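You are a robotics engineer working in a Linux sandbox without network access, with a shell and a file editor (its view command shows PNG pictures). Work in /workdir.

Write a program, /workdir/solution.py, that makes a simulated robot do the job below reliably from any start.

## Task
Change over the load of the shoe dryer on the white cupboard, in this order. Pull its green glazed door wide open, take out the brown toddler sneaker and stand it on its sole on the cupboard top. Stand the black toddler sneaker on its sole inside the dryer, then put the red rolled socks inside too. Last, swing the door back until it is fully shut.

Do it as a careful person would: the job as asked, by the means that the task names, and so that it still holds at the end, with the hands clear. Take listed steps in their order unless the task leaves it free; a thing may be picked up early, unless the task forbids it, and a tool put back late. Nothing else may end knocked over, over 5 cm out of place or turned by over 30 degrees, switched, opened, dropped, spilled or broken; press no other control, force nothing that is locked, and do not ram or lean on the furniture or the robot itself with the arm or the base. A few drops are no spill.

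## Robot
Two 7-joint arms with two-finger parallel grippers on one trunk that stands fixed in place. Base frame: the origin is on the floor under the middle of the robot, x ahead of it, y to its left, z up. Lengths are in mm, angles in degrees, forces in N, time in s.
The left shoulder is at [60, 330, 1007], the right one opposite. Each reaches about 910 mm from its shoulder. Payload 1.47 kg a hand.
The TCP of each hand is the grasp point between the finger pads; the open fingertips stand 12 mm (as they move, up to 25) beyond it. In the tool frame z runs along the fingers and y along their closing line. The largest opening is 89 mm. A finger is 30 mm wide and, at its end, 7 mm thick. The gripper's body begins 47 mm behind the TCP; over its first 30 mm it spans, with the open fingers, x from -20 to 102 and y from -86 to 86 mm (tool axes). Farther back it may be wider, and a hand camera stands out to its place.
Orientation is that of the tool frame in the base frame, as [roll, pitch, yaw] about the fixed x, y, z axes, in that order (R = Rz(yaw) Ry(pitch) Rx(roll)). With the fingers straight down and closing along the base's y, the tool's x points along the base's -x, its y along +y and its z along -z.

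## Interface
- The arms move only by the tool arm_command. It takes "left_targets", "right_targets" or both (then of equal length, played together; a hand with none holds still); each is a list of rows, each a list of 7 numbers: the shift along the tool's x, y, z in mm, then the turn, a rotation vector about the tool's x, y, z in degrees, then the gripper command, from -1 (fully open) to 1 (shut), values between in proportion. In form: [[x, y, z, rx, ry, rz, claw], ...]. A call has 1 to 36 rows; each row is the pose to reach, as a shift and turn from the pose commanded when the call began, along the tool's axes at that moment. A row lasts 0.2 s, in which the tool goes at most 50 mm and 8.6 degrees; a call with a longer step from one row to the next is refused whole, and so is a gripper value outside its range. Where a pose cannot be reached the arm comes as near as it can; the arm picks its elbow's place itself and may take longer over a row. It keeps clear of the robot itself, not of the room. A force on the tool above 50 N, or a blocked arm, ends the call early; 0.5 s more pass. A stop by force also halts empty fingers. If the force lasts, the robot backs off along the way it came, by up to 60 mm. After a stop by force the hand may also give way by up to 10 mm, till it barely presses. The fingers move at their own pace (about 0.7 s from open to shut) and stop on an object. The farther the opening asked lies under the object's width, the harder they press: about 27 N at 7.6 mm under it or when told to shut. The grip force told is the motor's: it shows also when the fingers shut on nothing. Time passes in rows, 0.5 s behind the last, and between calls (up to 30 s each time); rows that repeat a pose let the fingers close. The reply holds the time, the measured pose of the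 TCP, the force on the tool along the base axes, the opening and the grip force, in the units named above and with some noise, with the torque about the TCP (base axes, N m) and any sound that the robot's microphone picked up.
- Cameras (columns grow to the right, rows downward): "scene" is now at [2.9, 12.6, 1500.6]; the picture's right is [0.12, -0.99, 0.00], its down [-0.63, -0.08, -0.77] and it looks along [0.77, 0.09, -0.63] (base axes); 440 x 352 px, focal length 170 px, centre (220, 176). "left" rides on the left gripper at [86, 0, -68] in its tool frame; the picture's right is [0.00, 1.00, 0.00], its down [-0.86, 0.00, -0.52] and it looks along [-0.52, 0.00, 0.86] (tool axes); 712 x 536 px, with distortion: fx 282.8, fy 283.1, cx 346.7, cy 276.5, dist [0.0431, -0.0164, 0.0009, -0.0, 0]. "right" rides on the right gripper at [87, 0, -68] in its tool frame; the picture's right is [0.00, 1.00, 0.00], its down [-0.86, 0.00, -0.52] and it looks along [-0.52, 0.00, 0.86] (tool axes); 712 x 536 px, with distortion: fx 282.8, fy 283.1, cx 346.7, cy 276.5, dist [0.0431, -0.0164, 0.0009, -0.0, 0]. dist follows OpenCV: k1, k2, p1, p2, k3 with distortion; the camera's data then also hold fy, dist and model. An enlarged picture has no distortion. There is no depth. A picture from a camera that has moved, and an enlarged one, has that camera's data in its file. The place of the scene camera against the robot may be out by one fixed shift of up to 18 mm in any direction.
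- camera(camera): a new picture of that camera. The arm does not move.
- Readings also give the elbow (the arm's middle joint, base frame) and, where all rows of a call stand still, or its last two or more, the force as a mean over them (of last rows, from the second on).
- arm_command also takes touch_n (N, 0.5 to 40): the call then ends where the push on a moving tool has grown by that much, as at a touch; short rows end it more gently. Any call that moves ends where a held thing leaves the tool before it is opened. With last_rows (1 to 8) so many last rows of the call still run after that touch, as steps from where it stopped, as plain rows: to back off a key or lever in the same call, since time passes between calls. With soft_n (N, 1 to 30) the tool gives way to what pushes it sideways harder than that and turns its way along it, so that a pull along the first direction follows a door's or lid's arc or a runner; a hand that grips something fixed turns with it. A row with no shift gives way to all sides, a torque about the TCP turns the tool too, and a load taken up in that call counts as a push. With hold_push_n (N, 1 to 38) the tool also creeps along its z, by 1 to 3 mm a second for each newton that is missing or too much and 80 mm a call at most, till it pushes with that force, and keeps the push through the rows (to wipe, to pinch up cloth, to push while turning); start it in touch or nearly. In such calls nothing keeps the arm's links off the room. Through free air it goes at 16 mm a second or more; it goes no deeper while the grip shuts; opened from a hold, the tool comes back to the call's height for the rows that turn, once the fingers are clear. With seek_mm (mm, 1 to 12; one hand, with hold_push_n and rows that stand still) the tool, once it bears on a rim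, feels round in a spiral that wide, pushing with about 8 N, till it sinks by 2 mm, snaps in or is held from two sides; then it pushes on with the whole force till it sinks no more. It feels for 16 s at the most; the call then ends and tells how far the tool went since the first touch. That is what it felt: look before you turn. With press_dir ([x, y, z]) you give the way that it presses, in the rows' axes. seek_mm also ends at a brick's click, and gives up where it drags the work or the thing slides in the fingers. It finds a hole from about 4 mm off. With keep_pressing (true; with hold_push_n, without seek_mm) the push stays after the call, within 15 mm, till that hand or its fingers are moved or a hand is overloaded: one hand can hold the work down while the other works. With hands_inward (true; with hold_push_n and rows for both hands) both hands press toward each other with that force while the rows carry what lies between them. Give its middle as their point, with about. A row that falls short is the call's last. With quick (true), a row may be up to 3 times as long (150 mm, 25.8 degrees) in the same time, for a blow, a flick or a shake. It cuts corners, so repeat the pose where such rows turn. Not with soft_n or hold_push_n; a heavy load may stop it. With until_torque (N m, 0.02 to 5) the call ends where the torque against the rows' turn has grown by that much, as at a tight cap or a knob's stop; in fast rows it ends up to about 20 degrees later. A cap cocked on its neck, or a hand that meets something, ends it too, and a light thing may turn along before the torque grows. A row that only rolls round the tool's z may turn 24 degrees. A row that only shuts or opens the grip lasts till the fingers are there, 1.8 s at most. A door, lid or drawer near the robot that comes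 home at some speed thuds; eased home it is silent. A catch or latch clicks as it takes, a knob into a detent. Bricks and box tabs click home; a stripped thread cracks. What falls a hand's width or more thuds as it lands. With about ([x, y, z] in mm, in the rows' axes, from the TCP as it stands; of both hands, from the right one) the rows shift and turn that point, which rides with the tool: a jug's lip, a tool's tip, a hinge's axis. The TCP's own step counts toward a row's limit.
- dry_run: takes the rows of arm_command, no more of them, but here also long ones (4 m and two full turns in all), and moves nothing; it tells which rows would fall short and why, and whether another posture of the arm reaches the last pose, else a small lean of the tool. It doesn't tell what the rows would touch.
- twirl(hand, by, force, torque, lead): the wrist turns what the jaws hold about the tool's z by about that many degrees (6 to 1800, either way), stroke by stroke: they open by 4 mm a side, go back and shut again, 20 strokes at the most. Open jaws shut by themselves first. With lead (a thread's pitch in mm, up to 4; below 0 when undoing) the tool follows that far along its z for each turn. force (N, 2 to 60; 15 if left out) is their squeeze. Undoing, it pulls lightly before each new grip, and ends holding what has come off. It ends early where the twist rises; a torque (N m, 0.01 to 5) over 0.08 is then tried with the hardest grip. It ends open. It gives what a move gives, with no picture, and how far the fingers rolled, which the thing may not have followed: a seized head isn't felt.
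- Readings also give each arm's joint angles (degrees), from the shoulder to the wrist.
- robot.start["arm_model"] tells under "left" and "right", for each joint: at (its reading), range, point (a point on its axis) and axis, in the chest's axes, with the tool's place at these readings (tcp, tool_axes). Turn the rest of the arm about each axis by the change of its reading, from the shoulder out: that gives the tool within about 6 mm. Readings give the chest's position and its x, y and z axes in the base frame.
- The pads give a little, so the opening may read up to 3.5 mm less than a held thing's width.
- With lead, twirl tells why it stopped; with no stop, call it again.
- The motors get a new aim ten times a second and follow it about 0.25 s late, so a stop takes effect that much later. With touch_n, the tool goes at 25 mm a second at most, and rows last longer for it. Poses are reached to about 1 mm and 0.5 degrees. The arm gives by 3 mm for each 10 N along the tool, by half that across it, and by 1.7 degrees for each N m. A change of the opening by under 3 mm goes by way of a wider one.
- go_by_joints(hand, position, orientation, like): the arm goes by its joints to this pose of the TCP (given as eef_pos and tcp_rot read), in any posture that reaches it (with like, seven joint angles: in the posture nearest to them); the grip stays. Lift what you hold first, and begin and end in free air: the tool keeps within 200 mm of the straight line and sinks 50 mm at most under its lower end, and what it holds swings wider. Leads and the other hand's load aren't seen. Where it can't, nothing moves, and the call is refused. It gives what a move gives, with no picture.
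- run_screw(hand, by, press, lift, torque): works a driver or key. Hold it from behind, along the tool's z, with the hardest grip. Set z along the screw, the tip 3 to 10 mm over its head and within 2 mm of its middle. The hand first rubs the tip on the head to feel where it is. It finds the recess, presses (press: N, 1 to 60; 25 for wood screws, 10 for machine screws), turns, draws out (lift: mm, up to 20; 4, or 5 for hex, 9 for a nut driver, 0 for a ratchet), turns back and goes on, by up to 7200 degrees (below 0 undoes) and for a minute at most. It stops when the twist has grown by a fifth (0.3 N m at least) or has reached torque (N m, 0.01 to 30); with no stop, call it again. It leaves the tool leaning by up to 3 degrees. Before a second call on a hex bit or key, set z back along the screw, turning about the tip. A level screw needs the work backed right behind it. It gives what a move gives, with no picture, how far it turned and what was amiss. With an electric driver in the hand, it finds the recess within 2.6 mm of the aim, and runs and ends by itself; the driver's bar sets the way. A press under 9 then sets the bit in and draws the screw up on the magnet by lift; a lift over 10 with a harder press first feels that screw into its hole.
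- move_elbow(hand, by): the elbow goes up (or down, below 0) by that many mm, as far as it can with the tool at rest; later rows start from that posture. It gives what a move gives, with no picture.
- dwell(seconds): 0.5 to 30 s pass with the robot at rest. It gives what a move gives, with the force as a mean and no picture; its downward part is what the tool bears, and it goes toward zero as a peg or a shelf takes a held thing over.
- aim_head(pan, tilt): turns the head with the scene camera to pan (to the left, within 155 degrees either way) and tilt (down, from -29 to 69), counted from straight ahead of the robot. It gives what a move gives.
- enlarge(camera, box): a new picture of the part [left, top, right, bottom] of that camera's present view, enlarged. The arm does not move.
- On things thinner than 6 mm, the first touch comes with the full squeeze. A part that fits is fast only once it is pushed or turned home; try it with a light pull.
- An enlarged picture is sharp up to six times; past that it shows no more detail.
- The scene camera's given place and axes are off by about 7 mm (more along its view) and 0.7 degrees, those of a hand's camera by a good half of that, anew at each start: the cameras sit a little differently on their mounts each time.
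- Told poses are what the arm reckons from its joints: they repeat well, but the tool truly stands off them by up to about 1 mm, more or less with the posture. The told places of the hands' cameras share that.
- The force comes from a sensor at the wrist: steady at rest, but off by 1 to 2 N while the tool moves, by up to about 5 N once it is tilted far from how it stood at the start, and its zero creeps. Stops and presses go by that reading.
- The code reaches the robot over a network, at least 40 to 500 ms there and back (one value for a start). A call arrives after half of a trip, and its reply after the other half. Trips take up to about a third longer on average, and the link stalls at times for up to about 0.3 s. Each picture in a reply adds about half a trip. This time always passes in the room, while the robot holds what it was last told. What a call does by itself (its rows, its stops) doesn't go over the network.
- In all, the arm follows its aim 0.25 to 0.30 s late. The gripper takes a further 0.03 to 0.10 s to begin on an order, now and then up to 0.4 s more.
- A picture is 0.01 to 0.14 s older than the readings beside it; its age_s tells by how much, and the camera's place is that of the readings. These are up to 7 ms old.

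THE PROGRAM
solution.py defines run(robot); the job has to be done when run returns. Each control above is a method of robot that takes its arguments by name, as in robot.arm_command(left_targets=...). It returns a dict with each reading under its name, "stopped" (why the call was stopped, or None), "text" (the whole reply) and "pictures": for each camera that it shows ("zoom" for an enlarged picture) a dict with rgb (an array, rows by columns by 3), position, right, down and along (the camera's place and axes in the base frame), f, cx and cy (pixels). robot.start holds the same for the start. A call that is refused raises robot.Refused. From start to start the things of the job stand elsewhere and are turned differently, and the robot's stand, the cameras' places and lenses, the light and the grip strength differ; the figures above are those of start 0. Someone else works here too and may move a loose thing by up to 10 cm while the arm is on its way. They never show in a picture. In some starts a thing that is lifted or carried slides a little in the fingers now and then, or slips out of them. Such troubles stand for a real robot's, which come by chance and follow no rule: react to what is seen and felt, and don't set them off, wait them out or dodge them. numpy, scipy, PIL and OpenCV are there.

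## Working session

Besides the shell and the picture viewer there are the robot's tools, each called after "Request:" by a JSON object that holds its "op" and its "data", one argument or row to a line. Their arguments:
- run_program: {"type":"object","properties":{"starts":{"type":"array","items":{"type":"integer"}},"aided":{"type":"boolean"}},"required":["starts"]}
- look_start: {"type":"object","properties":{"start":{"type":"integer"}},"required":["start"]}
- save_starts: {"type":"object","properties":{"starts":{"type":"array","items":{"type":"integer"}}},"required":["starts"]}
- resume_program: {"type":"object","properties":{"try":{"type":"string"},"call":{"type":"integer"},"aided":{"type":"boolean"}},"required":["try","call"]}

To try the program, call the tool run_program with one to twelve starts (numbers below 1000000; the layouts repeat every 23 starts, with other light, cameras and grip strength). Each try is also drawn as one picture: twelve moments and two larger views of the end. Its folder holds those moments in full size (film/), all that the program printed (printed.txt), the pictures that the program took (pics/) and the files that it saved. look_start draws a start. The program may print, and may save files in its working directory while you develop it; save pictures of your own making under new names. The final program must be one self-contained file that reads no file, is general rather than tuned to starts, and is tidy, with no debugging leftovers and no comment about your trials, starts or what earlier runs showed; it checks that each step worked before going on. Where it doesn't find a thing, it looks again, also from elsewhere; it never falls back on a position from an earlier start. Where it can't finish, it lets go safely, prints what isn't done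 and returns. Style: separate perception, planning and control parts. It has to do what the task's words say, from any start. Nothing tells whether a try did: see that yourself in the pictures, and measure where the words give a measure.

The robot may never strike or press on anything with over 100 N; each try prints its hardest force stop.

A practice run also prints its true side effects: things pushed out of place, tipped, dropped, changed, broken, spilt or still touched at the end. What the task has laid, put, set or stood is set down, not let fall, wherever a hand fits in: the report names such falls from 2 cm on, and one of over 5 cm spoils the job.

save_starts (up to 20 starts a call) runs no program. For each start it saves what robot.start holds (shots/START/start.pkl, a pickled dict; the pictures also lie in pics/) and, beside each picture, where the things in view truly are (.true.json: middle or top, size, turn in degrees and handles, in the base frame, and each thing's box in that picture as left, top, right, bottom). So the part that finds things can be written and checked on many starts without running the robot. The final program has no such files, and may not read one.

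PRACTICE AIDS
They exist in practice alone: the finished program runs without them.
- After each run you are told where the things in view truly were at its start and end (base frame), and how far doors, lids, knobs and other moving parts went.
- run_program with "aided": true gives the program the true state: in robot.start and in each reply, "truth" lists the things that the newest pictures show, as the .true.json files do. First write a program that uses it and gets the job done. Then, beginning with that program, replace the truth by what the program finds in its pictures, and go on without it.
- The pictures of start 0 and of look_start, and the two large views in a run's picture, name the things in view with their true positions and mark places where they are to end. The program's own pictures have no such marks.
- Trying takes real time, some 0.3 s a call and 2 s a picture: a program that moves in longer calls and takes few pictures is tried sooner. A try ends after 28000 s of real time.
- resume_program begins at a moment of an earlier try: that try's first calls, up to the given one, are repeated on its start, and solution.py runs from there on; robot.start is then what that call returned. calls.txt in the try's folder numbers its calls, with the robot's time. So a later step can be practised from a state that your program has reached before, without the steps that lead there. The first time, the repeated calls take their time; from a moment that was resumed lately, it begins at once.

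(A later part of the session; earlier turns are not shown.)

```bash
cd /workdir; cat dev/src/42_survey.py dev/src/44_things.py
```

```text
# ======================================================================================
# Perception: the furniture, and how the cameras sit
# ======================================================================================

X, Y, Z = np.eye(3)
MOUNT_ERRORS = {'scene': (15, 15, 15, 0.8, 0.8, 0.8), 'right': (4, 4, 4, 0.4, 0.4, 0.4),
                'left': (4, 4, 4, 0.4, 0.4, 0.4)}


@dataclass
class Matches:
    """Points of a body and where a picture shows them: on lines with these normals."""
    points: np.ndarray
    pixels: np.ndarray
    normals: np.ndarray
    sought: int

    def misses(self, picture, body_in_camera):
        told = picture.project(transform(body_in_camera, self.points))
        return ((told - self.pixels) * self.normals).sum(1)


class Edges:
    """Straight edges of a body, as points, and how they look in a picture.

    A segment is two ends and the normals of the two faces that meet in it. look takes the values
    of a channel inside, on and outside an edge to a strength, which is 1 for a faint edge.
    With outline, an edge counts only where just one of its faces is turned to the camera.
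    """

    def __init__(self, segments, spacing, channel, look, spread=2, outline=True):
        rows = []
        for a, b, first, second in np.array(segments, float):
            length = np.linalg.norm(b - a)
            count = int(np.ceil(length / spacing))
            rows += [(a + (i + 0.5) / count * (b - a), (b - a) / length, first, second)
                     for i in range(count)]
        self.points, self.along, self.first, self.second = np.swapaxes(rows, 0, 1)
        self.channel, self.look, self.spread, self.outline = channel, look, spread, outline

    def seen(self, picture, pose, blinds):
        """For poses of the body: its points' pixels, the outward normals there, and which count."""
        points = transform(pose, self.points)
        pixels = picture.pixels(points)
        along = picture.pixels(transform(pose, self.points + self.along)) - pixels
        outward = picture.pixels(transform(pose, self.points + self.first + self.second)) - pixels
        normals = along[..., ::-1] * (1, -1) / (np.linalg.norm(along, axis=-1, keepdims=True) + 1e-9)
        normals *= np.sign((normals * outward).sum(-1, keepdims=True))
        to_eye = transform(invert(pose), picture.eye[:3, 3])[..., None, :] - self.points
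        facing = [(to_eye * face).sum(-1) > 0 for face in (self.first, self.second)]
        counts = facing[0] ^ facing[1] if self.outline else facing[0] | facing[1]
        return pixels, normals, counts if blinds is None else counts & picture.shows(points, blinds)

    def strength(self, picture, pixels, normals):
        channel, along = getattr(picture, self.channel), normals[..., ::-1] * (1, -1)
        return self.look(*[sum(picture.sample(channel, pixels + across * normals + step * along)
                               for step in (-3, 0, 3)) / 3
                           for across in (-self.spread, 0, self.spread)])

    def support(self, picture, poses, blinds):
        """For each pose of the body, on how many of its points the picture shows an edge."""
        pixels, normals, counts = self.seen(picture, poses, blinds)
        return (np.tanh(self.strength(picture, pixels, normals).clip(-0.5) / 2) * counts).sum(-1)

    def match(self, picture, pose, blinds, reach):
        """The Matches within reach (mm) of where the edges are expected."""
        pixels, normals, counts = self.seen(picture, pose, blinds)
        points, pixels, normals = self.points[counts], pixels[counts], normals[counts]
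        depth = transform(invert(picture.eye) @ pose, points)[:, 2:]
        offsets = np.clip(reach * picture.focal[0] / depth, 3, 30) * np.linspace(-1, 1, 41)
        spots = pixels[:, None] + offsets[..., None] * normals[:, None]
        strength = self.strength(picture, spots, normals[:, None])
        best = (strength * np.linspace(-1, 1, 41) ** 2 * -0.5 + strength).argmax(1)
        near = np.abs(offsets - np.take_along_axis(offsets, best[:, None], 1)) < 3
        peak = (strength * near).max(1)
        weights = np.maximum(strength - 0.6 * peak[:, None], 0) * near + 1e-9
        found = (spots * weights[..., None]).sum(1) / weights.sum(1, keepdims=True)
        good = (peak > 1) & (best % 40 > 0)
        return Matches(points[good], found[good], normals[good], len(points))


def door_edges():
    """The rims of the green frame, front and back, outside and round the window."""
    segments, bevel = [], 1.5
    outer = (bevel - DRYER_WIDTH, -bevel), (DOOR_BOTTOM + bevel, DOOR_TOP - bevel)
    faces = (bevel, -X), (DOOR_THICKNESS - bevel, X)
    for (ys, zs), out in (outer, 1), (WINDOW, -1):
        for (x, face), (i, sign) in product(faces, ((0, -out), (1, out))):
            segments += [((x, ys[i], zs[0] + 8), (x, ys[i], zs[1] - 8), face, sign * Y),
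                         ((x, ys[0] + 8, zs[i]), (x, ys[1] - 8, zs[i]), face, sign * Z)]
    return Edges(segments, 14.0, 'green', lambda inside, _, outside: (inside - outside) / 0.025)


def finger_edges():
    """The outline of the open fingers' pads, in the tool frame."""
    segments, tip, near, far = [], finger_linkage(OPEN)[2], 14.0, -15.0
    for side in (1, -1):
        y, back = side * OPEN / 2, side * (OPEN / 2 + 7.5)
        segments += [((near, y + side * 2, tip), (near, back - side * 2, tip), X, Z),
                     ((near - 5, y, tip), (far + 5, y, tip), -side * Y, Z),
                     ((far, y, tip - 4), (far, y, tip - 26), -side * Y, -X),
                     ((near, back, tip - 2), (near, back, tip - 12), side * Y, X)]
    return Edges(segments, 2.0, 'light', lambda inside, _, outside: (outside - inside) / 0.25)


DOOR_EDGES, FINGER_EDGES = door_edges(), finger_edges()
SEAM = Edges([((-1, 25, TOP), (-1, 800, TOP), Z, -X)], 14.0, 'light',
             lambda inside, on, outside: (np.minimum(inside, outside) - on) / 0.025, 4, False)
RIGHT_RIM = Edges([((10, 0, TOP), (380, 0, TOP), Z, -Y)], 12.0, 'light',
                  lambda inside, _, outside: (inside - outside) / 0.08, 2, False)


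def find_dryer(picture):
    """The rough pose of the shut dryer, from the green frame of its door; None if not in view."""
    (right, left), (low, high) = WINDOW
    shares = np.linspace(0.1, 0.9, 5)

    def ring(ys, zs):
        return np.array([(0, y, np.interp(s, (0, 1), zs)) for y in ys for s in shares]
                        + [(0, np.interp(s, (0, 1), ys), z) for z in zs for s in shares])

    frame = ring(((right - DRYER_WIDTH) / 2, left / 2), ((low + DOOR_BOTTOM) / 2, (high + DOOR_TOP) / 2))
    beside = np.r_[ring((right + 30, left - 30), (low + 35, high - 35)),
                   ring((-DRYER_WIDTH - 35, 35), (DOOR_BOTTOM - 40, DOOR_TOP + 35))]
    green = cv2.GaussianBlur(np.clip(-picture.red / 0.15, 0, 1), (0, 0), 1.5)
    x, y = np.array(list(product(range(350, 1100, 12), range(-500, 1000, 12)))).T
    best, score = None, 0.4
    for yaw in range(-70, 71, 5):
        poses = planar(x, y, 0, yaw)
        on = picture.sample(green, picture.pixels(transform(poses, frame))).mean(1)
        poses, on = poses[on > score], on[on > score]
        scores = on - picture.sample(green, picture.pixels(transform(poses, beside))).mean(1)
        if scores.max(initial=0) > score:
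            best, score = poses[scores.argmax()], scores.max()
    return best


def find_cupboard(pictures, room):
    """The rough pose of the cupboard under the dryer, from its front seam and right rim, or None."""
    pose, pivot = room.dryer @ shift(y=-DRYER_WIDTH - 200), shift(y=DRYER_WIDTH)
    x, yaw = np.array(list(product(np.arange(-150, 100, 2.0), np.arange(-20, 20, 0.5)))).T
    blinds = [Box(room.dryer, (0, -DRYER_WIDTH, TOP), (DRYER_DEPTH, 0, DRYER_TOP))]
    for edges, steps in ((SEAM, pivot @ planar(x, 0, 0, yaw) @ invert(pivot)),
                         (RIGHT_RIM, shift(y=np.arange(-350, 80, 1.5)))):
        poses = pose @ steps
        support = np.concatenate([sum(edges.support(picture, part, blinds) for picture in pictures)
                                  for part in np.array_split(poses, 20)])
        if support.max() < 8:
            return None
        pose = poses[support.argmax()]
    return pose


def find_door_angle(picture, room):
    """The door's angle as the picture shows it, or None."""
    angles = np.arange(-2, 114, 0.25)
    support = DOOR_EDGES.support(picture, room.door(angles), room.casing())
    return angles[support.argmax()] if support.max() > 12 else None


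class Survey:
    """Fits the furniture and the cameras' mounts to the edges in the pictures taken so far."""

    BODY_EDGES = {'dryer': [DOOR_EDGES], 'cupboard': [SEAM, RIGHT_RIM]}

    def __init__(self):
        self.mounts = {camera: np.zeros(6) for camera in MOUNT_ERRORS}
        self.bodies = {name: np.eye(4) for name in self.BODY_EDGES}
        self.found = []

    def place(self, picture):
        picture.eye = picture.told @ small_motion(self.mounts[picture.camera])
        return picture

    def calibrate(self, picture):
        """Correct the mount of a hand's camera by its open fingers, as long as that tells more."""
        known = sum(len(matches.points) for other, body, matches in self.found
                    if body == 'tool' and other.camera == picture.camera)
        if picture.camera in HANDS and picture.opening > OPEN - 1 and known < 120:
            self._fit(picture, 'tool', (7, 4, 2.5),
                      lambda reach: [FINGER_EDGES.match(picture, picture.tool, None, reach)])
        return self.place(picture)

    def add(self, picture, body, guess, doubt, blinds):
        """Fit the shut dryer or the cupboard, which stands within doubt (mm) of the guess.

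        Tells whether the picture bears the fit out; if not, the picture is left aside.
        """
        before, groups = (self.mounts, self.bodies, self.found), self.BODY_EDGES[body]
        steps = np.linspace(-doubt, doubt, 41)
        poses = shift(*np.array(list(product(steps, steps))).T) @ guess
        support = sum(edges.support(self.place(picture), poses, ()) for edges in groups)
        self.bodies = {**self.bodies, body: poses[support.argmax()]}
        fitted = self._fit(picture, body, (14, 9, 6), lambda reach: [
            edges.match(picture, self.bodies[body], blinds, reach) for edges in groups])
        relative = invert(self.place(picture).eye) @ self.bodies[body]
        if all((np.abs(matches.misses(picture, relative)) < 1.5).sum() > max(8, 0.45 * matches.sought)
               for matches in fitted):
            return True
        self.mounts, self.bodies, self.found = before
        return False

    def _fit(self, picture, body, reaches, match):
        earlier = self.found
        for reach in reaches:
            self.place(picture)
            fitted = match(reach)
            self.found = earlier + [(picture, body, matches) for matches in fitted]
            self._solve()
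        return fitted

    def _solve(self):
        start, errors = self.bodies, np.ravel(list(MOUNT_ERRORS.values()))

        def unpack(values):
            bodies = {name: pose @ planar(x, y, 0, yaw) for (name, pose), (x, y, yaw)
                      in zip(start.items(), values[:6].reshape(2, 3))}
            return bodies, dict(zip(MOUNT_ERRORS, values[6:].reshape(-1, 6)))

        def misses(values):
            bodies, mounts = unpack(values)
            mounts = {camera: small_motion(mount) for camera, mount in mounts.items()}
            pixels = np.concatenate([
                matches.misses(picture, invert(picture.told @ mounts[picture.camera])
                               @ bodies.get(body, picture.tool))
                for picture, body, matches in self.found])
            return np.r_[0.4 * pixels / (1 + pixels ** 2) ** 0.25, values[:6] / 80, values[6:] / errors]

        values = np.r_[np.zeros(6), np.ravel(list(self.mounts.values()))]
        self.bodies, self.mounts = unpack(least_squares(misses, values, method='lm', max_nfev=600).x)


# ======================================================================================
# Perception: the loose things
# ======================================================================================

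def ramp(values, middle, width):
    return np.clip((values - middle) / width, -1, 1)


def colour_evidence(picture, name, scale):
    """For each pixel, from -1 to 1, whether it shows the thing; scale is in pixels per mm.

    It is 0 where the pixel shows one of the other things, which may stand in front.
    """
    red, yellow = (cv2.GaussianBlur(channel, (0, 0), 1.0) for channel in (picture.red, picture.yellow))
    socks = ramp(red - yellow, 0.38, 0.12)
    brown = np.minimum(ramp(red + yellow, 0.24, 0.1), -socks)
    stripes, width = (np.ones((int(size * scale) // 2 * 2 + 1,) * 2, np.uint8) for size in (9, 100))
    light = cv2.morphologyEx(picture.light, cv2.MORPH_CLOSE, stripes)
    around = cv2.morphologyEx(light, cv2.MORPH_CLOSE, width)
    black = np.minimum(ramp(around - light, DARK[0], DARK[1]), ramp(-red - yellow, -0.35, 0.1))
    evidence = {SOCKS: socks, BROWN: brown, BLACK: black}
    own = evidence.pop(name)
    return np.where(np.maximum(*evidence.values()) > 0, np.maximum(own, 0), own)


DARK = [0.85, 0.3]


class Sighting:
    """What one picture tells about one thing that is about at the given point."""

    def __init__(self, picture, room, name, near):
        self.picture, self.name, self.shape = picture, name, SHAPES[name]
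        origin = picture.eye[:3, 3]
        depth = max((near - origin) @ picture.eye[:3, 2], 80.0)
        self.scale = picture.focal[0] / depth
        coarse = np.stack(np.meshgrid(*(np.arange(1.5, size, 4) for size in picture.size)), -1)
        rays = picture.rays(coarse)
        casing, door, surface = (np.min([solid.entry(origin, rays) for solid in solids], 0)
                                 for solids in (room.casing(), room.door_solids(), room.surfaces()))
        self.ground = origin + rays * np.minimum(surface, 1e4)[..., None]
        floor = np.minimum((RACK + 20 - origin[2]) / np.minimum(rays[..., 2], -1e-3), depth - 40)
        hidden = np.minimum(casing, door) < floor
        plain = np.minimum(casing, surface) < door
        self.visible = picture.clear & ~self._fine(hidden)
        evidence = colour_evidence(picture, name, self.scale)
        evidence = np.where(self._fine(~plain), np.minimum(evidence, 0), evidence)
        self.evidence = np.float32(evidence * self.visible)

    def _fine(self, mask):
        grown = cv2.dilate(np.uint8(mask), np.ones((3, 3), np.uint8))
        return cv2.resize(grown, tuple(self.picture.size.tolist()), interpolation=cv2.INTER_NEAREST) > 0

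    def silhouette(self, pose, margin=0):
        """The mask of the thing's coloured part, and the part of the picture that it lies in."""
        pixels = self.picture.pixels(transform(pose, self.shape.coloured))
        low = np.clip(pixels.min((0, 1)) - margin, 0, self.picture.size - 2).astype(int)
        high = np.clip(pixels.max((0, 1)) + margin + 2, low + 1, self.picture.size).astype(int)
        mask = np.zeros((high - low)[::-1], np.uint8)
        corners = np.int32((pixels - low) * 8)
        for i in range(len(corners) - 1):
            cv2.fillConvexPoly(mask, cv2.convexHull(corners[i:i + 2].reshape(-1, 2)), 1, shift=3)
        return mask, np.s_[low[1]:high[1], low[0]:high[0]]

    def score(self, pose):
        """The evidence inside the silhouette, as an area in square mm."""
        mask, part = self.silhouette(pose)
        return float(np.vdot(self.evidence[part], mask)) / self.scale ** 2

    def judge(self, pose):
        """The share of the thing that is in view, and how well that part agrees, up to 1."""
        margin = int(15 * self.scale) + 1
        mask, part = self.silhouette(pose, margin)
        outline = self.picture.pixels(transform(pose, self.shape.coloured.reshape(-1, 3)))
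        whole = cv2.contourArea(cv2.convexHull(np.float32(outline)))
        band = cv2.dilate(mask, np.ones((2 * margin + 1,) * 2, np.uint8)) - mask
        evidence = self.evidence[part]
        told = (mask * (evidence != 0)).sum()
        wrong = (mask * (evidence < 0)).sum() + (band * (evidence > 0)).sum()
        return told / whole, 1 - wrong / max(told, 1)

    def seeds(self, room):
        """Rough places of the thing, from the largest patches of its colour."""
        patches = cv2.morphologyEx(np.uint8(self.evidence > 0), cv2.MORPH_OPEN,
                                   np.ones((int(10 * self.scale) + 1,) * 2, np.uint8))
        _, _, stats, middles = cv2.connectedComponentsWithStats(patches)
        origin, places = self.picture.eye[:3, 3], []
        for i in np.argsort(-stats[1:, cv2.CC_STAT_AREA])[:4] + 1:
            ray = self.picture.rays(middles[i])
            for level in (TOP, RACK):
                place = origin + ray * (level + 35 - origin[2]) / min(ray[2], -1e-3)
                if room.level_at(place) == level and stats[i, cv2.CC_STAT_AREA] > 500 * self.scale ** 2:
                    places.append(shift(*place[:2], level))
        return places


def climb(score, pose, steps):
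    """The best pose near the given one and its score, by ever shorter shifts and turns."""
    best = score(pose)
    for step in steps:
        moves = [planar(*move) for sign in (step, -step) for move in (
            (sign, 0, 0, 0), (0, sign, 0, 0), (0, 0, 0, 1.5 * sign))]
        for _ in range(8):
            scores = [score(pose @ move) for move in moves]
            if max(scores) <= best:
                break
            pose, best = pose @ moves[np.argmax(scores)], max(scores)
    return best, pose


def fit_thing(sightings, starts):
    """The standing pose that agrees best with the sightings, searched from the starts."""
    def score(pose):
        return sum(sighting.score(pose) for sighting in sightings)

    rough = sorted((climb(score, pose, (12, 6)) for pose in starts), key=lambda found: -found[0])
    return max((climb(score, pose, (4, 2, 1)) for _, pose in rough[:4]), key=lambda found: found[0])[1]
```

```bash
cd /workdir; cat dev/src/50_motion_planning.py dev/src/52_door_planning.py dev/src/58_view_planning.py dev/src/60_control.py
```

```text
# ======================================================================================
# Planning: motions of an arm
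# ======================================================================================

ARM_MARGIN = 8.0
FREE_MARGIN = 22.0


@dataclass
class Leg:
    """A stretch of the tool's way, with what the arm has to keep clear of on it.

    The riding solids are given in the tool's frame and move with it.
    """
    waypoints: list
    opening: float
    solids: list
    riding: tuple = ()

    def poses(self):
        return subdivide(self.waypoints)


@dataclass
class Motion:
    """Named legs that one hand runs one after the other, from a given posture.

    hold is the tool's pose in the frame of what it handles.
    """
    hand: str
    posture: np.ndarray
    legs: dict
    cost: float
    hold: np.ndarray = None


def robot_gap(hand, frames, opening, other_joints):
    """Least distance of the arm from the stand, its own shoulder and the other arm."""
    arm = ARMS[hand]
    other = ARMS[HANDS[hand == HANDS[0]]]
    other_frames = other.frames(other_joints)
    grip, other_grip = hand_balls(opening), PALM.at(other_frames[7])
    grip = Balls(grip.centres[::2], grip.radii[::2] + 10).at(frames[..., 7, :, :])
    far, near = arm.balls(frames, (4, 5)), arm.balls(frames, (0, 1))
    moving, other_arm = arm.balls(frames, (2, 3, 4, 5)), other.balls(other_frames)
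    return np.min([grip.gap(STAND, 45.0), moving.gap(STAND, 45.0), grip.gap_to_balls(near),
                   far.gap_to_balls(near), grip.gap_to_balls(other_arm),
                   moving.gap_to_balls(other_arm), grip.gap_to_balls(other_grip),
                   moving.gap_to_balls(other_grip)], 0)


def fit_posture(hand, legs, other_joints, tries=20):
    """The Motion with the best first posture from which the arm runs the legs, or None."""
    arm = ARMS[hand]
    ways = {name: leg.poses() for name, leg in legs.items()}
    if max(arm.overreach(poses).max() for poses in ways.values()) > -4:
        return None
    first = arm.postures(next(iter(ways.values()))[0])
    first = first[arm.strain(first) < 200]
    first = first[::max(1, len(first) // tries)]
    joints, strain, gap = first, np.zeros(len(first)), np.full(len(first), 40.0)
    for name, leg in legs.items():
        if not len(first):
            return None
        path, kept = arm.follow(joints, ways[name])
        first, path, strain, gap = first[kept], path[kept], strain[kept], gap[kept]
        if not len(first):
            return None
        frames = arm.frames(path)
        bulk = arm.balls(frames)
        gap = np.minimum(gap, bulk.gap(leg.solids, 40.0).min(1))
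        gap = np.minimum(gap, bulk.at(invert(ways[name])).gap(leg.riding, 40.0).min(1))
        gap = np.minimum(gap, robot_gap(hand, frames[:, ::2], leg.opening, other_joints).min(1) - 5)
        strain = np.maximum(strain, arm.strain(path).max(1))
        kept = gap > ARM_MARGIN
        first, joints, strain, gap = first[kept], path[kept, -1], strain[kept], gap[kept]
    if not len(first):
        return None
    cost = strain / 10 + (40 - gap) / 3
    return Motion(hand, first[cost.argmin()], legs, cost.min())


class RoutePlanner:
    """Finds a way by the joints through free air for an empty hand, by growing two trees."""

    def __init__(self, hand, opening, solids, other_joints, start, goal):
        self.hand, self.arm, self.opening = hand, ARMS[hand], opening
        self.solids, self.other_joints = solids, other_joints
        self.ends = np.array([start, goal])
        self.end_gaps = self.gaps(self.ends)

    def gaps(self, joints):
        frames = self.arm.frames(joints)
        return np.min([hand_balls(self.opening).at(frames[..., 7, :, :]).gap(self.solids, 40.0),
                       self.arm.balls(frames).gap(self.solids, 40.0) + 8,
                       robot_gap(self.hand, frames, self.opening, self.other_joints) + 8], 0)

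    def advance(self, a, b):
        """How far the line is clear: by the margin, or near an end by the gap that it has."""
        line = np.linspace(a, b, int(np.abs(b - a).max() / 2.5) + 2)
        ramps = 0.5 * np.abs(line[:, None] - self.ends).max(2)
        needed = np.minimum((self.end_gaps - 2 + ramps).min(1), FREE_MARGIN)
        blocked = np.flatnonzero(self.gaps(line) < needed)
        return line[max(0, blocked[0] - 2)] if len(blocked) else b

    def clear(self, a, b):
        return np.array_equal(self.advance(a, b), b)

    def route(self):
        """Postures from start to goal with clear lines between them, or None."""
        if self.clear(*self.ends):
            return list(self.ends)
        random = np.random.default_rng(0)
        trees = [[[end]] for end in self.ends]
        for attempt in range(1200):
            side = attempt % 2
            centre = (self.ends[side], self.ends[side], PARKED, EASY_POSTURE)[random.integers(4)]
            target = random.normal(centre, random.uniform(8, 45), 7)
            if self.arm.leeway(target) < 0:
                continue
            branch = self._grow(trees[side], target)
            meeting = self._grow(trees[1 - side], branch[-1])
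            if np.array_equal(meeting[-1], branch[-1]):
                path = branch + meeting[-2::-1]
                return self._shortened(path[::-1] if side else path)
        return None

    def _grow(self, tree, target):
        nearest = min(tree, key=lambda branch: np.linalg.norm(branch[-1] - target))
        reached = self.advance(nearest[-1], target)
        if np.array_equal(reached, nearest[-1]):
            return nearest
        tree.append(nearest + [reached])
        return tree[-1]

    def _shortened(self, path):
        for _ in range(2):
            path = [joints for a, b in zip(path, path[1:])
                    for joints in np.linspace(a, b, 4)[:-1]] + path[-1:]
            kept = [0]
            while kept[-1] < len(path) - 1:
                onward = range(len(path) - 1, kept[-1] + 1, -1)
                kept.append(next((i for i in onward if self.clear(path[kept[-1]], path[i])),
                                 kept[-1] + 1))
            path = [path[i] for i in kept][::-1]
        return path

    def hops(self, a, b):
        """The line cut into pieces on which the tool goes nearly straight."""
        for count in range(1, 12):
            cuts = np.linspace(a, b, count + 1)
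            if all(self._nearly_straight(*piece) for piece in zip(cuts, cuts[1:])):
                break
        return list(cuts[1:])

    def _nearly_straight(self, a, b):
        points = self.arm.tool(np.linspace(a, b, 9))[:, :3, 3]
        bow = np.linalg.norm(points - np.linspace(points[0], points[-1], 9), axis=1).max()
        sag = min(points[0, 2], points[-1, 2]) - points[:, 2].min()
        return bow < 80 and sag < 20 and np.abs(b - a).max() < 75


# ======================================================================================
# Planning: the door
# ======================================================================================

AJAR, WIDE_OPEN = 35.0, 104.0
HANDLE_OPENING, EDGE_OPENING, EDGE_PLAY = 50.0, 70.0, 5.0


def backed_off(pose, distance):
    return pose @ shift(z=-distance)


def door_legs(room, hold, start, end, openings):
    """Reach a hold on the door, take it from the angle start to end, and leave it."""
    arc = room.door(np.linspace(start, end, int(abs(end - start) / 2.5) + 2)) @ hold
    fixed = room.surfaces() + room.walls() + room.thing_solids()
    riding = [replace(solid, pose=invert(arc[0]) @ solid.pose) for solid in room.door_solids(start)]
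    wide, narrow = openings
    return {'reach': Leg([backed_off(arc[0], 70), arc[0]], wide, fixed + room.door_solids(start)),
            'swing': Leg(list(arc), narrow, fixed, riding),
            'leave': Leg([arc[-1], backed_off(arc[-1], 70)], wide, fixed + room.door_solids(end))}


def door_motion(room, hand, hold, start, end, openings):
    """The Motion for one hold on the door, or None."""
    legs = door_legs(room, hold, start, end, openings)
    swing = legs['swing']
    for leg in legs.values():
        poses = leg.poses()
        if (hand_balls(leg.opening).at(poses).gap(swing.solids).min() < 15
                or PALM.at(poses).gap(leg.solids).min() < 12):
            return None
    leaf_gap = min(hand_balls(opening).gap(swing.riding[:1], 18.0) for opening in openings)
    motion = leaf_gap > 3 and fit_posture(hand, legs, PARKED)
    return motion and replace(motion, hold=hold, cost=motion.cost - leaf_gap / 4)


def cheapest(motions):
    return min((motion for motion in motions if motion), key=lambda m: m.cost, default=None)


def plan_handle(room, start, end):
    """Move the door by its handle."""
    attitudes = ((15, 0), (30, 0), (35, 180), (45, 180))
    holds = [backed_off(shift(*HANDLE) @ pointing(heading, pitch) @ turn('z', roll), 6)
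             for heading, (pitch, roll) in product((-15, 0, 15, 30), attitudes)]
    return cheapest(door_motion(room, hand, hold, start, end, (HANDLE_OPENING, 12.0))
                    for hand, hold in product(HANDS, holds))


def plan_edge(room, start, end):
    """Move the door with the fingers astride its top edge."""
    holds = [shift(DOOR_THICKNESS / 2, -radius, DOOR_TOP - 8) @ pointing(heading, pitch)
             for radius, (heading, pitch) in product(
                 (200, 250, 300), ((90, 60), (90, 90), (90, 120), (-90, 60), (-90, 90)))]
    openings = EDGE_OPENING, DOOR_THICKNESS + 2 * EDGE_PLAY
    return cheapest(door_motion(room, hand, hold, start, end, openings)
                    for hand, hold in product(HANDS, holds))


# ======================================================================================
# Planning: views
# ======================================================================================

SIGHT_BELOW_FINGERS = 16.0


def plan_view(room, target, directions, distances, hands=HANDS):
    """A Motion that sets a hand's camera at a distance from the target, with a free sight of it.

    directions are (heading, pitch) of the line of sight, the most wanted first.
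    """
    solids, blinds = room.solids(), room.blinds()
    motions = []
    for rank, ((heading, pitch), distance) in enumerate(product(directions, distances)):
        eye = target - pointing(heading, pitch)[:3, 2] * distance
        tool = (shift(*eye) @ pointing(heading, pitch - SIGHT_BELOW_FINGERS)
                @ shift(*-CAMERA_MOUNT[:3, 3]))
        sight = Balls(np.linspace(eye, target, 20)[:-2], np.zeros(18))
        if sight.gap(blinds) < 25 or hand_balls(OPEN).at(tool).gap(solids) < 35:
            continue
        for hand in hands:
            motion = fit_posture(hand, {'view': Leg([tool, tool], OPEN, solids)}, PARKED)
            if motion:
                motions.append(replace(motion, cost=motion.cost + rank))
    return cheapest(motions)


def plan_top_view(room, turned=0.0):
    """A view of the cupboard top beside the dryer."""
    heading = yaw_of(room.dryer) + turned
    return plan_view(room, transform(room.dryer, (130, -540, TOP)),
                     [(heading + side, pitch) for pitch in (62, 50) for side in (10, -10, 30)],
                     (370, 440), HANDS[:1])


def plan_rack_view(room, turned=0.0):
    """A view into the dryer."""
    heading = yaw_of(room.dryer) + turned
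    return plan_view(room, transform(room.dryer, (110, -210, RACK)),
                     [(heading + side, pitch) for pitch in (48, 38) for side in (0, 20, -20)],
                     (280, 350))


# ======================================================================================
# Control
# ======================================================================================

ROW_TIME, MOST_ROWS = 0.2, 36


def timed(waypoints, speed, turn_rate):
    """One pose a row along the waypoints, easing in and out."""
    poses = np.array(waypoints)
    far, turned = separation(poses[:-1], poses[1:])
    rows = np.maximum(far / speed, turned / turn_rate) / ROW_TIME
    marks = np.r_[0, np.cumsum(rows + 1e-9)]
    count = int(np.ceil(marks[-1] + 1))
    pace = np.minimum(1, np.minimum(np.arange(count) + 1, np.arange(count, 0, -1)) / 2)
    out = []
    for mark in np.cumsum(pace) / pace.sum() * marks[-1]:
        i = min(np.searchsorted(marks, mark), len(rows)) - 1
        out.append(blend(poses[i], poses[i + 1], (mark - marks[i]) / (marks[i + 1] - marks[i])))
    return np.array(out)


class Body:
    """The robot's calls, in terms of poses and openings."""

    def __init__(self, robot):
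        self.robot, self.readings = robot, robot.start
        self.claw = {hand: -1.0 for hand in HANDS}

    def pose(self, hand):
        pose = shift(*self.readings[hand + '_eef_pos'])
        angles = self.readings[hand + '_tcp_rot']
        pose[:3, :3] = Rotation.from_euler('xyz', angles, degrees=True).as_matrix()
        return pose

    def joints(self, hand):
        return np.array(self.readings[hand + '_joint angles'], float)

    def other_joints(self, hand):
        return self.joints(HANDS[hand == HANDS[0]])

    def opening(self, hand):
        return self.readings[hand + '_grip_width']

    def force(self, hand):
        return np.array(self.readings[hand + '_force'], float)

    def _call(self, control, **arguments):
        try:
            self.readings = control(**arguments)
        except self.robot.Refused as refusal:
            raise Failure(f'a move was refused: {refusal}') from refusal
        return self.readings['stopped']

    def _rows(self, hand, poses, **options):
        relative = invert(self.pose(hand)) @ poses
        rows = np.c_[relative[:, :3, 3], rotation_vector(relative),
                     np.full(len(poses), self.claw[hand])]
        return self._call(self.robot.arm_command, **{hand + '_targets': rows.tolist()}, **options)

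    def move(self, hand, waypoints, speed=200.0, turn_rate=38.0, **options):
        """Take the tool through the waypoints; returns why it was stopped, or None."""
        poses = timed([self.pose(hand), *waypoints], speed, turn_rate)
        for part in np.array_split(poses, int(np.ceil(len(poses) / MOST_ROWS))):
            stopped = self._rows(hand, part, **options)
            if stopped:
                return stopped
        return None

    def grip(self, hand, opening):
        """Send the fingers to an opening, and return the one that they reach."""
        self.claw[hand] = float(np.clip(1 - 2 * opening / OPEN, -1, 1))
        self._rows(hand, self.pose(hand)[None])
        return self.opening(hand)

    def hop(self, hand, joints):
        """Go by the joints to a posture close by."""
        pose = ARMS[hand].tool(joints)
        angles = Rotation.from_matrix(pose[:3, :3]).as_euler('xyz', degrees=True)
        return self._call(self.robot.go_by_joints, hand=hand, position=pose[:3, 3].tolist(),
                          orientation=angles.tolist(), like=joints.tolist())

    def travel(self, hand, goal, solids):
        """Take an empty hand through free air to a posture."""
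        for _ in range(4):
            planner = RoutePlanner(hand, self.opening(hand), solids, self.other_joints(hand),
                                   self.joints(hand), goal)
            route = planner.route()
            if route is None:
                break
            for joints in [hop for a, b in zip(route, route[1:]) for hop in planner.hops(a, b)]:
                if self.hop(hand, joints) or np.abs(self.joints(hand) - joints).max() > 20:
                    break
            else:
                return
        raise Failure(f'the {hand} arm found no free way')
```

```bash
cd /workdir; cat dev/src/54_carry_planning.py dev/src/56_strategy.py
```

```text
# ======================================================================================
# Planning: picking up and setting down
# ======================================================================================

HAND_MARGIN = 6.0
SURFACE_ALLOWANCE = 3.0
LIFT = 20.0
OPENINGS = OPEN, 76.0
SLIGHT_SKEW, MOST_SKEW = 21.0, 45.0
LOWEST_GRIP = {BROWN: 26, BLACK: 26, SOCKS: 30}


@dataclass
class Grasps:
    """Poses of the tool in a thing's frame: square to it, and askew about those parents.

    The flat ones among the square grasps fit under the dryer's ceiling.
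    """
    square: np.ndarray
    square_cost: np.ndarray
    flat: np.ndarray
    poses: np.ndarray
    parent: np.ndarray
    opening: np.ndarray
    skew: np.ndarray
    cost: np.ndarray


@dataclass
class Transfer:
    """A way to take a thing from one pose to another."""
    name: str
    start: np.ndarray
    goal: np.ndarray
    motion: Motion
    cost: float

    def sweep(self):
        """The room that the hand and the thing need for it, without the way on high."""
        reach, carry = self.motion.legs['reach'], self.motion.legs['carry']
        hands = hand_balls(reach.opening).at(subdivide(reach.waypoints[-2:], 30))
        ends = SHAPES[self.name].balls.at(np.array([self.goal]))
        leaving = hand_balls(OPEN).at(carry.waypoints[-1][None])
        parts = hands, ends, leaving
        return Balls(np.vstack([part.centres.reshape(-1, 3) for part in parts]),
                     np.hstack([np.tile(part.radii, len(part.centres)) for part in parts]))


def crowding(gap, wanted):
    """Cost of a gap: none from the wanted one on, and endless under the hand's margin."""
    cost = 8 * np.clip((wanted - gap) / (wanted - HAND_MARGIN), 0, 1) ** 2
    return np.where(gap < HAND_MARGIN, np.inf, cost)


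def varied(poses, costs, count):
    """Indices of cheap poses that differ from each other."""
    costs, chosen = np.array(costs), []
    while len(chosen) < count and np.isfinite(costs.min()):
        chosen.append(costs.argmin())
        best = poses[chosen[-1]]
        apart = np.linalg.norm(poses[:, :3, 3] - best[:3, 3], axis=1)
        costs[apart + 1.5 * np.abs(wrap(yaw_of(poses) - yaw_of(best))) < 35] = np.inf
    return chosen


def make_grasps(name):
    """Grasps across the width of a thing that stands as it should."""
    shape, lowest = SHAPES[name], LOWEST_GRIP[name]
    body = [shape.solid(np.eye(4))]
    square, square_cost, flat, rows = [], [], [], []
    for heading, pitch, x in product((0, 180), (20, 33, 45, 58, 72, 90, 110), (-34, -17, 0, 15, 30)):
        attitude = pointing(heading, pitch)
        top = np.interp(x, shape.sections[:, 0], shape.sections[:, 5])
        heights = [height for height in np.arange(lowest, top - 12, 4)
                   if PALM.at(shift(x, 0, height) @ attitude).gap(body) > 5]
        if not heights or abs(x) > shape.length / 2 - 25:
            continue
        height = heights[0]
        for yaw, roll, opening in product((0, 10, -10, 20, -20, 30, -30), (0, 12, -12, 24, -24),
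                                          OPENINGS):
            pose = planar(x, 0, height + abs(roll) / 2, yaw) @ turn('x', roll) @ attitude
            rows.append((pose, len(square), opening, np.hypot(yaw, 1.3 * roll)))
        square.append(shift(x, 0, height) @ attitude)
        square_cost.append((x / 11) ** 2 + (height - lowest) / 3 + max(0, 40 - pitch) / 8)
        flat.append(pitch <= 45)
    poses, parent, opening, skew = map(np.array, zip(*rows))
    play = np.zeros(len(poses))
    for width in OPENINGS:
        play[opening == width] = hand_balls(width).at(poses[opening == width]).gap(body)
    cost = np.array(square_cost)[parent] + (skew / 9) ** 2 + 0.1 * np.maximum(10 - play, 0) ** 2
    keep = play > 3
    return Grasps(np.array(square), np.array(square_cost), np.array(flat), poses[keep],
                  parent[keep], opening[keep], skew[keep], cost[keep])


GRASPS = {name: make_grasps(name) for name in SHAPES}


class CarryPlanner:
    """Plans how a hand takes one thing from where it is to one of several goals."""

    def __init__(self, room, name):
        self.room, self.name, self.start = room, name, room.things[name]
        self.shape, self.grasps = SHAPES[name], GRASPS[name]
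        self.surfaces, self.obstacles = room.surfaces(), room.without(name).obstacles()
        self.solids = self.surfaces + self.obstacles
        self.known_ways = {}

    def hand_gaps(self, poses, opening):
        balls = hand_balls(opening).at(poses)
        return balls.gap(self.obstacles, 25.0), balls.gap(self.surfaces, 5.0) + SURFACE_ALLOWANCE

    def stance_costs(self, poses, opening, hands=HANDS):
        """For each hand, what it costs to have the tool at these poses."""
        reach = {hand: ARMS[hand].overreach(poses) for hand in hands}
        near = np.min(list(reach.values()), 0) < -8
        cost = np.full(len(poses), np.inf)
        beside, below = self.hand_gaps(poses[near], opening)
        cost[near] = crowding(beside, 25) + crowding(below, HAND_MARGIN + 1) / 4
        return {hand: cost + np.where(over < -8, np.maximum(over + 50, 0) / 8, np.inf)
                for hand, over in reach.items()}

    def pick_costs(self, chosen):
        grasps = self.grasps
        costs = {hand: np.full(len(grasps.cost), np.inf) for hand in HANDS}
        for opening in OPENINGS:
            these = chosen & (grasps.opening == opening)
            for hand, cost in self.stance_costs(self.start @ grasps.poses[these], opening).items():
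                costs[hand][these] = cost + grasps.cost[these]
        return costs

    def options(self, goals, goal_costs, most_skew):
        """Rows (cost, hand, grasp, goal) at whose two ends the hand fits, cheapest first."""
        grasps, found = self.grasps, []
        under_ceiling = self.room.in_dryer(self.start) or self.room.in_dryer(goals[0])
        picks = self.pick_costs((grasps.skew <= most_skew)
                                & (grasps.flat[grasps.parent] | (not under_ceiling)))
        goal_costs = goal_costs + np.abs(wrap(yaw_of(goals) - yaw_of(self.start))) / 60
        for parent, square in enumerate(grasps.square):
            family = np.flatnonzero(grasps.parent == parent)
            hands = [hand for hand in HANDS if np.isfinite(picks[hand][family]).any()]
            places = hands and self.stance_costs(goals @ square, OPENINGS[-1], hands)
            for hand in hands:
                place = places[hand] + goal_costs
                for grasp, goal in product(family[np.argsort(picks[hand][family])[:5]],
                                           varied(goals, place, 14)):
                    found.append((picks[hand][grasp] + place[goal], hand, grasp, goal))
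        return sorted(row for row in found if np.isfinite(row[0]))

    def way_out(self, hand, hold, thing, opening):
        """The Leg by which the open hand leaves the thing for free air, or None."""
        key = hand, hold.tobytes(), opening
        if key not in self.known_ways:
            leg = self._clear_way_out(hand, hold, thing, opening)
            self.known_ways[key] = leg and fit_posture(hand, {'out': leg}, PARKED, 10) and leg
        return self.known_ways[key]

    def _clear_way_out(self, hand, hold, thing, opening):
        backward = -hold[:3, 2] * (1, 1, 0)
        along = thing[:3, 0] * np.sign(backward @ thing[:3, 0] + 1e-6)
        homeward = (ARMS[hand].shoulder - hold[:3, 3]) * (1, 1, 0)
        homeward /= np.linalg.norm(homeward)
        body = [self.shape.solid(thing)]
        inside = self.room.in_dryer(thing)
        steps = [-hold[:3, 2] * 60, along * 45 + (0, 0, 45), along * 60 + (0, 0, 25), (0, 0, 60)]
        for step, drift in product(steps[inside:], (0, 30)):
            first = moved(hold, step)
            last = (self.in_front(first, np.zeros((1, 3)), 10) if inside
                    else moved(first, homeward * drift + (0, 0, max(0, TOP + 125 - first[2, 3]))))
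            poses = subdivide([hold, first, last], 10)
            if (ARMS[hand].overreach(poses).max() < -6
                    and np.min(self.hand_gaps(poses, opening)) > HAND_MARGIN - 1
                    and hand_balls(opening).at(poses).gap(body).min() > 2.5):
                return Leg([hold, first, last], opening, self.solids)
        return None

    def in_front(self, pose, points, gap):
        """The pose drawn back from the dryer till its points are that far before its mouth."""
        depth = transform(invert(self.room.dryer) @ pose, points)[:, 0].max()
        return moved(pose, self.room.dryer[:3, 0] * min(0, DOOR_THICKNESS - gap - depth))

    def routes_on_top(self, start, goal):
        for height in (LIFT, 90):
            a, b = moved(start, (0, 0, height)), moved(goal, (0, 0, height))
            yield [start, a, b, goal]
            halfway = moved(a, (b[:3, 3] - a[:3, 3]) / 2)
            yield [start, a, halfway, b, goal]

    def routes_out(self, inner, outer):
        """Poses of the thing from the rack round the dryer's corner to the cupboard top."""
        across = self.room.dryer[:3, 1]
        raised = moved(inner, (0, 0, LIFT))
        for height, gap, early in product((RACK + LIFT, TOP + 90), (20, 60), (0.0, 0.5, 1.0)):
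            above = moved(outer, (0, 0, height - outer[2, 3]))
            gates = []
            for pose, side, share in ((raised, -335, 0.0), (above, -450, early)):
                gate = np.array(pose)
                gate[:3, :3] = blend(inner, outer, share)[:3, :3]
                offset = side - transform(invert(self.room.dryer), pose[:3, 3])[1]
                gates.append(self.in_front(moved(gate, across * offset), self.shape.points, gap))
            drawn = self.in_front(raised, self.shape.points, gap)
            beside = self.in_front(above, self.shape.points, gap)
            yield [inner, raised, blend(raised, drawn, 0.6), *gates, above, outer]
            yield [inner, raised, blend(raised, drawn, 0.6), *gates, beside, above, outer]

    def routes(self, start, goal):
        """Lists of the thing's poses from start to goal, the lowest and shortest first."""
        inside = self.room.in_dryer(start), self.room.in_dryer(goal)
        if inside == (True, False):
            return self.routes_out(start, goal)
        if inside == (False, True):
            return (route[::-1] for route in self.routes_out(goal, start))
        return self.routes_on_top(start, goal)

    def route_clear(self, hand, route, hold):
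        things = subdivide(route, 15)
        if ARMS[hand].overreach(things @ hold).max() > -4:
            return False
        gaps = self.shape.balls.at(things).gap(self.obstacles, 30.0)
        ramp = 3.0 * np.arange(len(gaps))
        needed = np.minimum(np.minimum(gaps[0] + ramp - 6, gaps[-1] + ramp[::-1] - 6), 12)
        return ((gaps > needed).all()
                and np.min(self.hand_gaps(things[2:] @ hold, self.shape.width)) > HAND_MARGIN)

    def realise(self, hand, square, goal, way_in, way_out):
        """The Motion for one option, or None. A thing gripped askew comes square to the fingers."""
        routes = self.routes(way_in.waypoints[0] @ invert(square), goal)
        for route in islice((r for r in routes if self.route_clear(hand, r, square)), 2):
            legs = {'reach': replace(way_in, waypoints=way_in.waypoints[::-1]),
                    'carry': replace(way_in, waypoints=[pose @ square for pose in route]),
                    'leave': way_out}
            motion = fit_posture(hand, legs, PARKED)
            if motion:
                return replace(motion, hold=square)
        return None

    def plan(self, goals, goal_costs, most_skew):
        """The best Transfer found, or None."""
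        found, tried = [], Counter()
        options = self.options(goals, goal_costs, most_skew) if len(goals) else []
        for cost, hand, grasp, index in options:
            if len(found) == 3 or tried.total() >= 60 or (found and cost > found[0].cost):
                break
            parent, goal = self.grasps.parent[grasp], goals[index]
            square = self.grasps.square[parent]
            keys = (hand, 'grasp', parent), (hand, 'goal', index)
            if any(tried[key] >= 3 for key in keys):
                continue
            way_in = self.way_out(hand, self.start @ self.grasps.poses[grasp], self.start,
                                  self.grasps.opening[grasp])
            way_out = way_in and (self.way_out(hand, goal @ square, goal, OPENINGS[0])
                                  or self.way_out(hand, goal @ square, goal, OPENINGS[1]))
            if way_out:
                tried.update(keys)
                motion = self.realise(hand, square, goal, way_in, way_out)
                if motion:
                    found.append(Transfer(self.name, self.start, goal, motion,
                                          cost + motion.cost / 2))
        return cheapest(found)


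# ======================================================================================
# Planning: where things go, and in which steps
# ======================================================================================

GOOD_COST, EXTRA_STEP_COST = 38.0, 8.0
RACK_SIDE = {BLACK: -130.0, SOCKS: -275.0}


def free_spots(room, name, poses, wanted_gap):
    """Those of the poses at which the thing stands free, and their costs."""
    gap = SHAPES[name].balls.at(poses).gap(room.without(name).obstacles(), wanted_gap)
    return poses[gap > 12], crowding(gap[gap > 12], wanted_gap)


def rack_spots(room, name):
    """Places on the rack, clear of the shut door."""
    yaws = [end + yaw for end in (0, 180) for yaw in (-30, -15, 0, 15, 30, 45)]
    depth, side, yaw = np.array(list(product((0, 15, 45, 90), range(-320, -80, 20), yaws))).T
    front = transform(turn('z', yaw), SHAPES[name].points)[..., 0].min(1)
    poses = room.dryer @ planar(36 + depth - front, side, RACK, yaw)
    poses, costs = free_spots(room, name, poses, 45.0)
    local = invert(room.dryer) @ poses
    front = transform(local, SHAPES[name].points)[..., 0].min(1)
    return poses, (costs + np.abs(front - 51) / 20 + 2 * np.abs(local[:, 1, 0])
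                   + np.abs(local[:, 1, 3] - RACK_SIDE[name]) / 30)


def top_spots(room, name, keep_clear=()):
    """Places on the cupboard beside the dryer, clear of the door's swing and of the sweeps."""
    x, y, yaw = np.array(list(product(range(38, 330, 19), range(45, 330, 19), range(0, 360, 15)))).T
    local = planar(x, y, TOP, yaw)
    outline = transform(local, SHAPES[name].points)
    edge = np.minimum(outline[..., 0].min(1) + 18, outline[..., 1].min(1) - 5)
    from_hinge = transform(invert(room.dryer) @ room.cupboard, outline)
    beside = (from_hinge[..., 1] < -DRYER_WIDTH - 12).all(1)
    poses, costs = free_spots(room, name, room.cupboard @ local[beside & (edge > 0)], 55.0)
    outline = transform(invert(room.cupboard) @ poses, SHAPES[name].points)
    costs += np.maximum(0, 40 - (outline[..., :2] + (18, 0)).min((1, 2))) ** 2 / 150
    for sweep in keep_clear:
        low = sweep.centres[:, 2] - sweep.radii < TOP + SHAPES[name].height + 20
        centres = transform(invert(poses), sweep.centres[low])
        gap = (SHAPES[name].solid(np.eye(4)).distance(centres) - sweep.radii[low]).min(1)
        costs += np.interp(gap, (-15, HAND_MARGIN, 12, 35), (22, 14, 5, 0))
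    return poses, costs


def deliver(room, name, keep_clear):
    """The Transfer that takes a thing straight to its place, or None."""
    spots = top_spots(room, name, keep_clear) if name == BROWN else rack_spots(room, name)
    return CarryPlanner(room, name).plan(*spots, SLIGHT_SKEW)


def restage(room, name):
    """A Transfer to a place on the cupboard from which the thing goes well into the dryer."""
    planner, grasps = CarryPlanner(room, name), GRASPS[name]
    (spots, costs), (rack, rack_costs) = top_spots(room, name), rack_spots(room, name)
    onward = np.full(len(spots), np.inf)
    for index in np.flatnonzero(grasps.flat & (grasps.square_cost < 12)):
        square = grasps.square[index]
        picks = planner.stance_costs(spots @ square, OPEN)
        places = planner.stance_costs(rack @ square, OPEN)
        for hand in HANDS:
            detour = heading_costs(hand, spots @ square)
            onward = np.minimum(onward, grasps.square_cost[index] + picks[hand] + detour
                                + (places[hand] + rack_costs).min(initial=np.inf))
    keep = np.isfinite(onward)
    transfer = planner.plan(spots[keep], costs[keep] / 3 + onward[keep], MOST_SKEW)
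    if transfer:
        transfer.cost -= onward[(spots == transfer.goal).all((1, 2))].min()
    return transfer


def heading_costs(hand, poses):
    """Cost of fingers that do not point away from the shoulder."""
    away = poses[:, :3, 3] - ARMS[hand].shoulder
    headings = [np.degrees(np.arctan2(v[:, 1], v[:, 0])) for v in (away, poses[:, :3, 2])]
    return (wrap(headings[0] - headings[1]) / 25) ** 2


def total_cost(steps):
    return sum(step.cost + EXTRA_STEP_COST for step in steps) - EXTRA_STEP_COST if steps else np.inf


def own_steps(room, name, keep_clear=()):
    """Transfers of the thing itself that take it to its place; none if there is no way."""
    direct = deliver(room, name, keep_clear)
    steps = [direct] if direct else []
    if total_cost(steps) < GOOD_COST or name == BROWN:
        return steps
    first = restage(room, name)
    second = first and deliver(room.with_thing(name, first.goal), name, keep_clear)
    return min(steps, [first, second] if second else [], key=total_cost)


def plan_steps(room, name, keep_clear=()):
    """Transfers that take a thing to its place, if need be after setting another one aside."""
    steps = own_steps(room, name, keep_clear)
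    for other in (SOCKS, BROWN, BLACK):
        if total_cost(steps) < 2 * GOOD_COST:
            break
        if other == name or room.in_dryer(room.things[other]):
            continue
        unhindered = own_steps(room.without(other), name)
        if total_cost(unhindered) > total_cost(steps) - 30 or not unhindered:
            continue
        spots = top_spots(room, other, [step.sweep() for step in unhindered])
        aside = CarryPlanner(room, other).plan(*spots, MOST_SKEW)
        rest = aside and own_steps(room.with_thing(other, aside.goal), name)
        steps = min(steps, [aside, *rest] if rest else [], key=total_cost)
    return steps


def room_for_later(room):
    """The sweeps by which the black sneaker and the socks would go into the emptied dryer."""
    room, sweeps = room.without(BROWN), []
    for name in (BLACK, SOCKS):
        steps = own_steps(room, name)
        sweeps += [step.sweep() for step in steps]
        room = room.with_thing(name, steps[-1].goal) if steps else room.without(name)
    return sweeps
```

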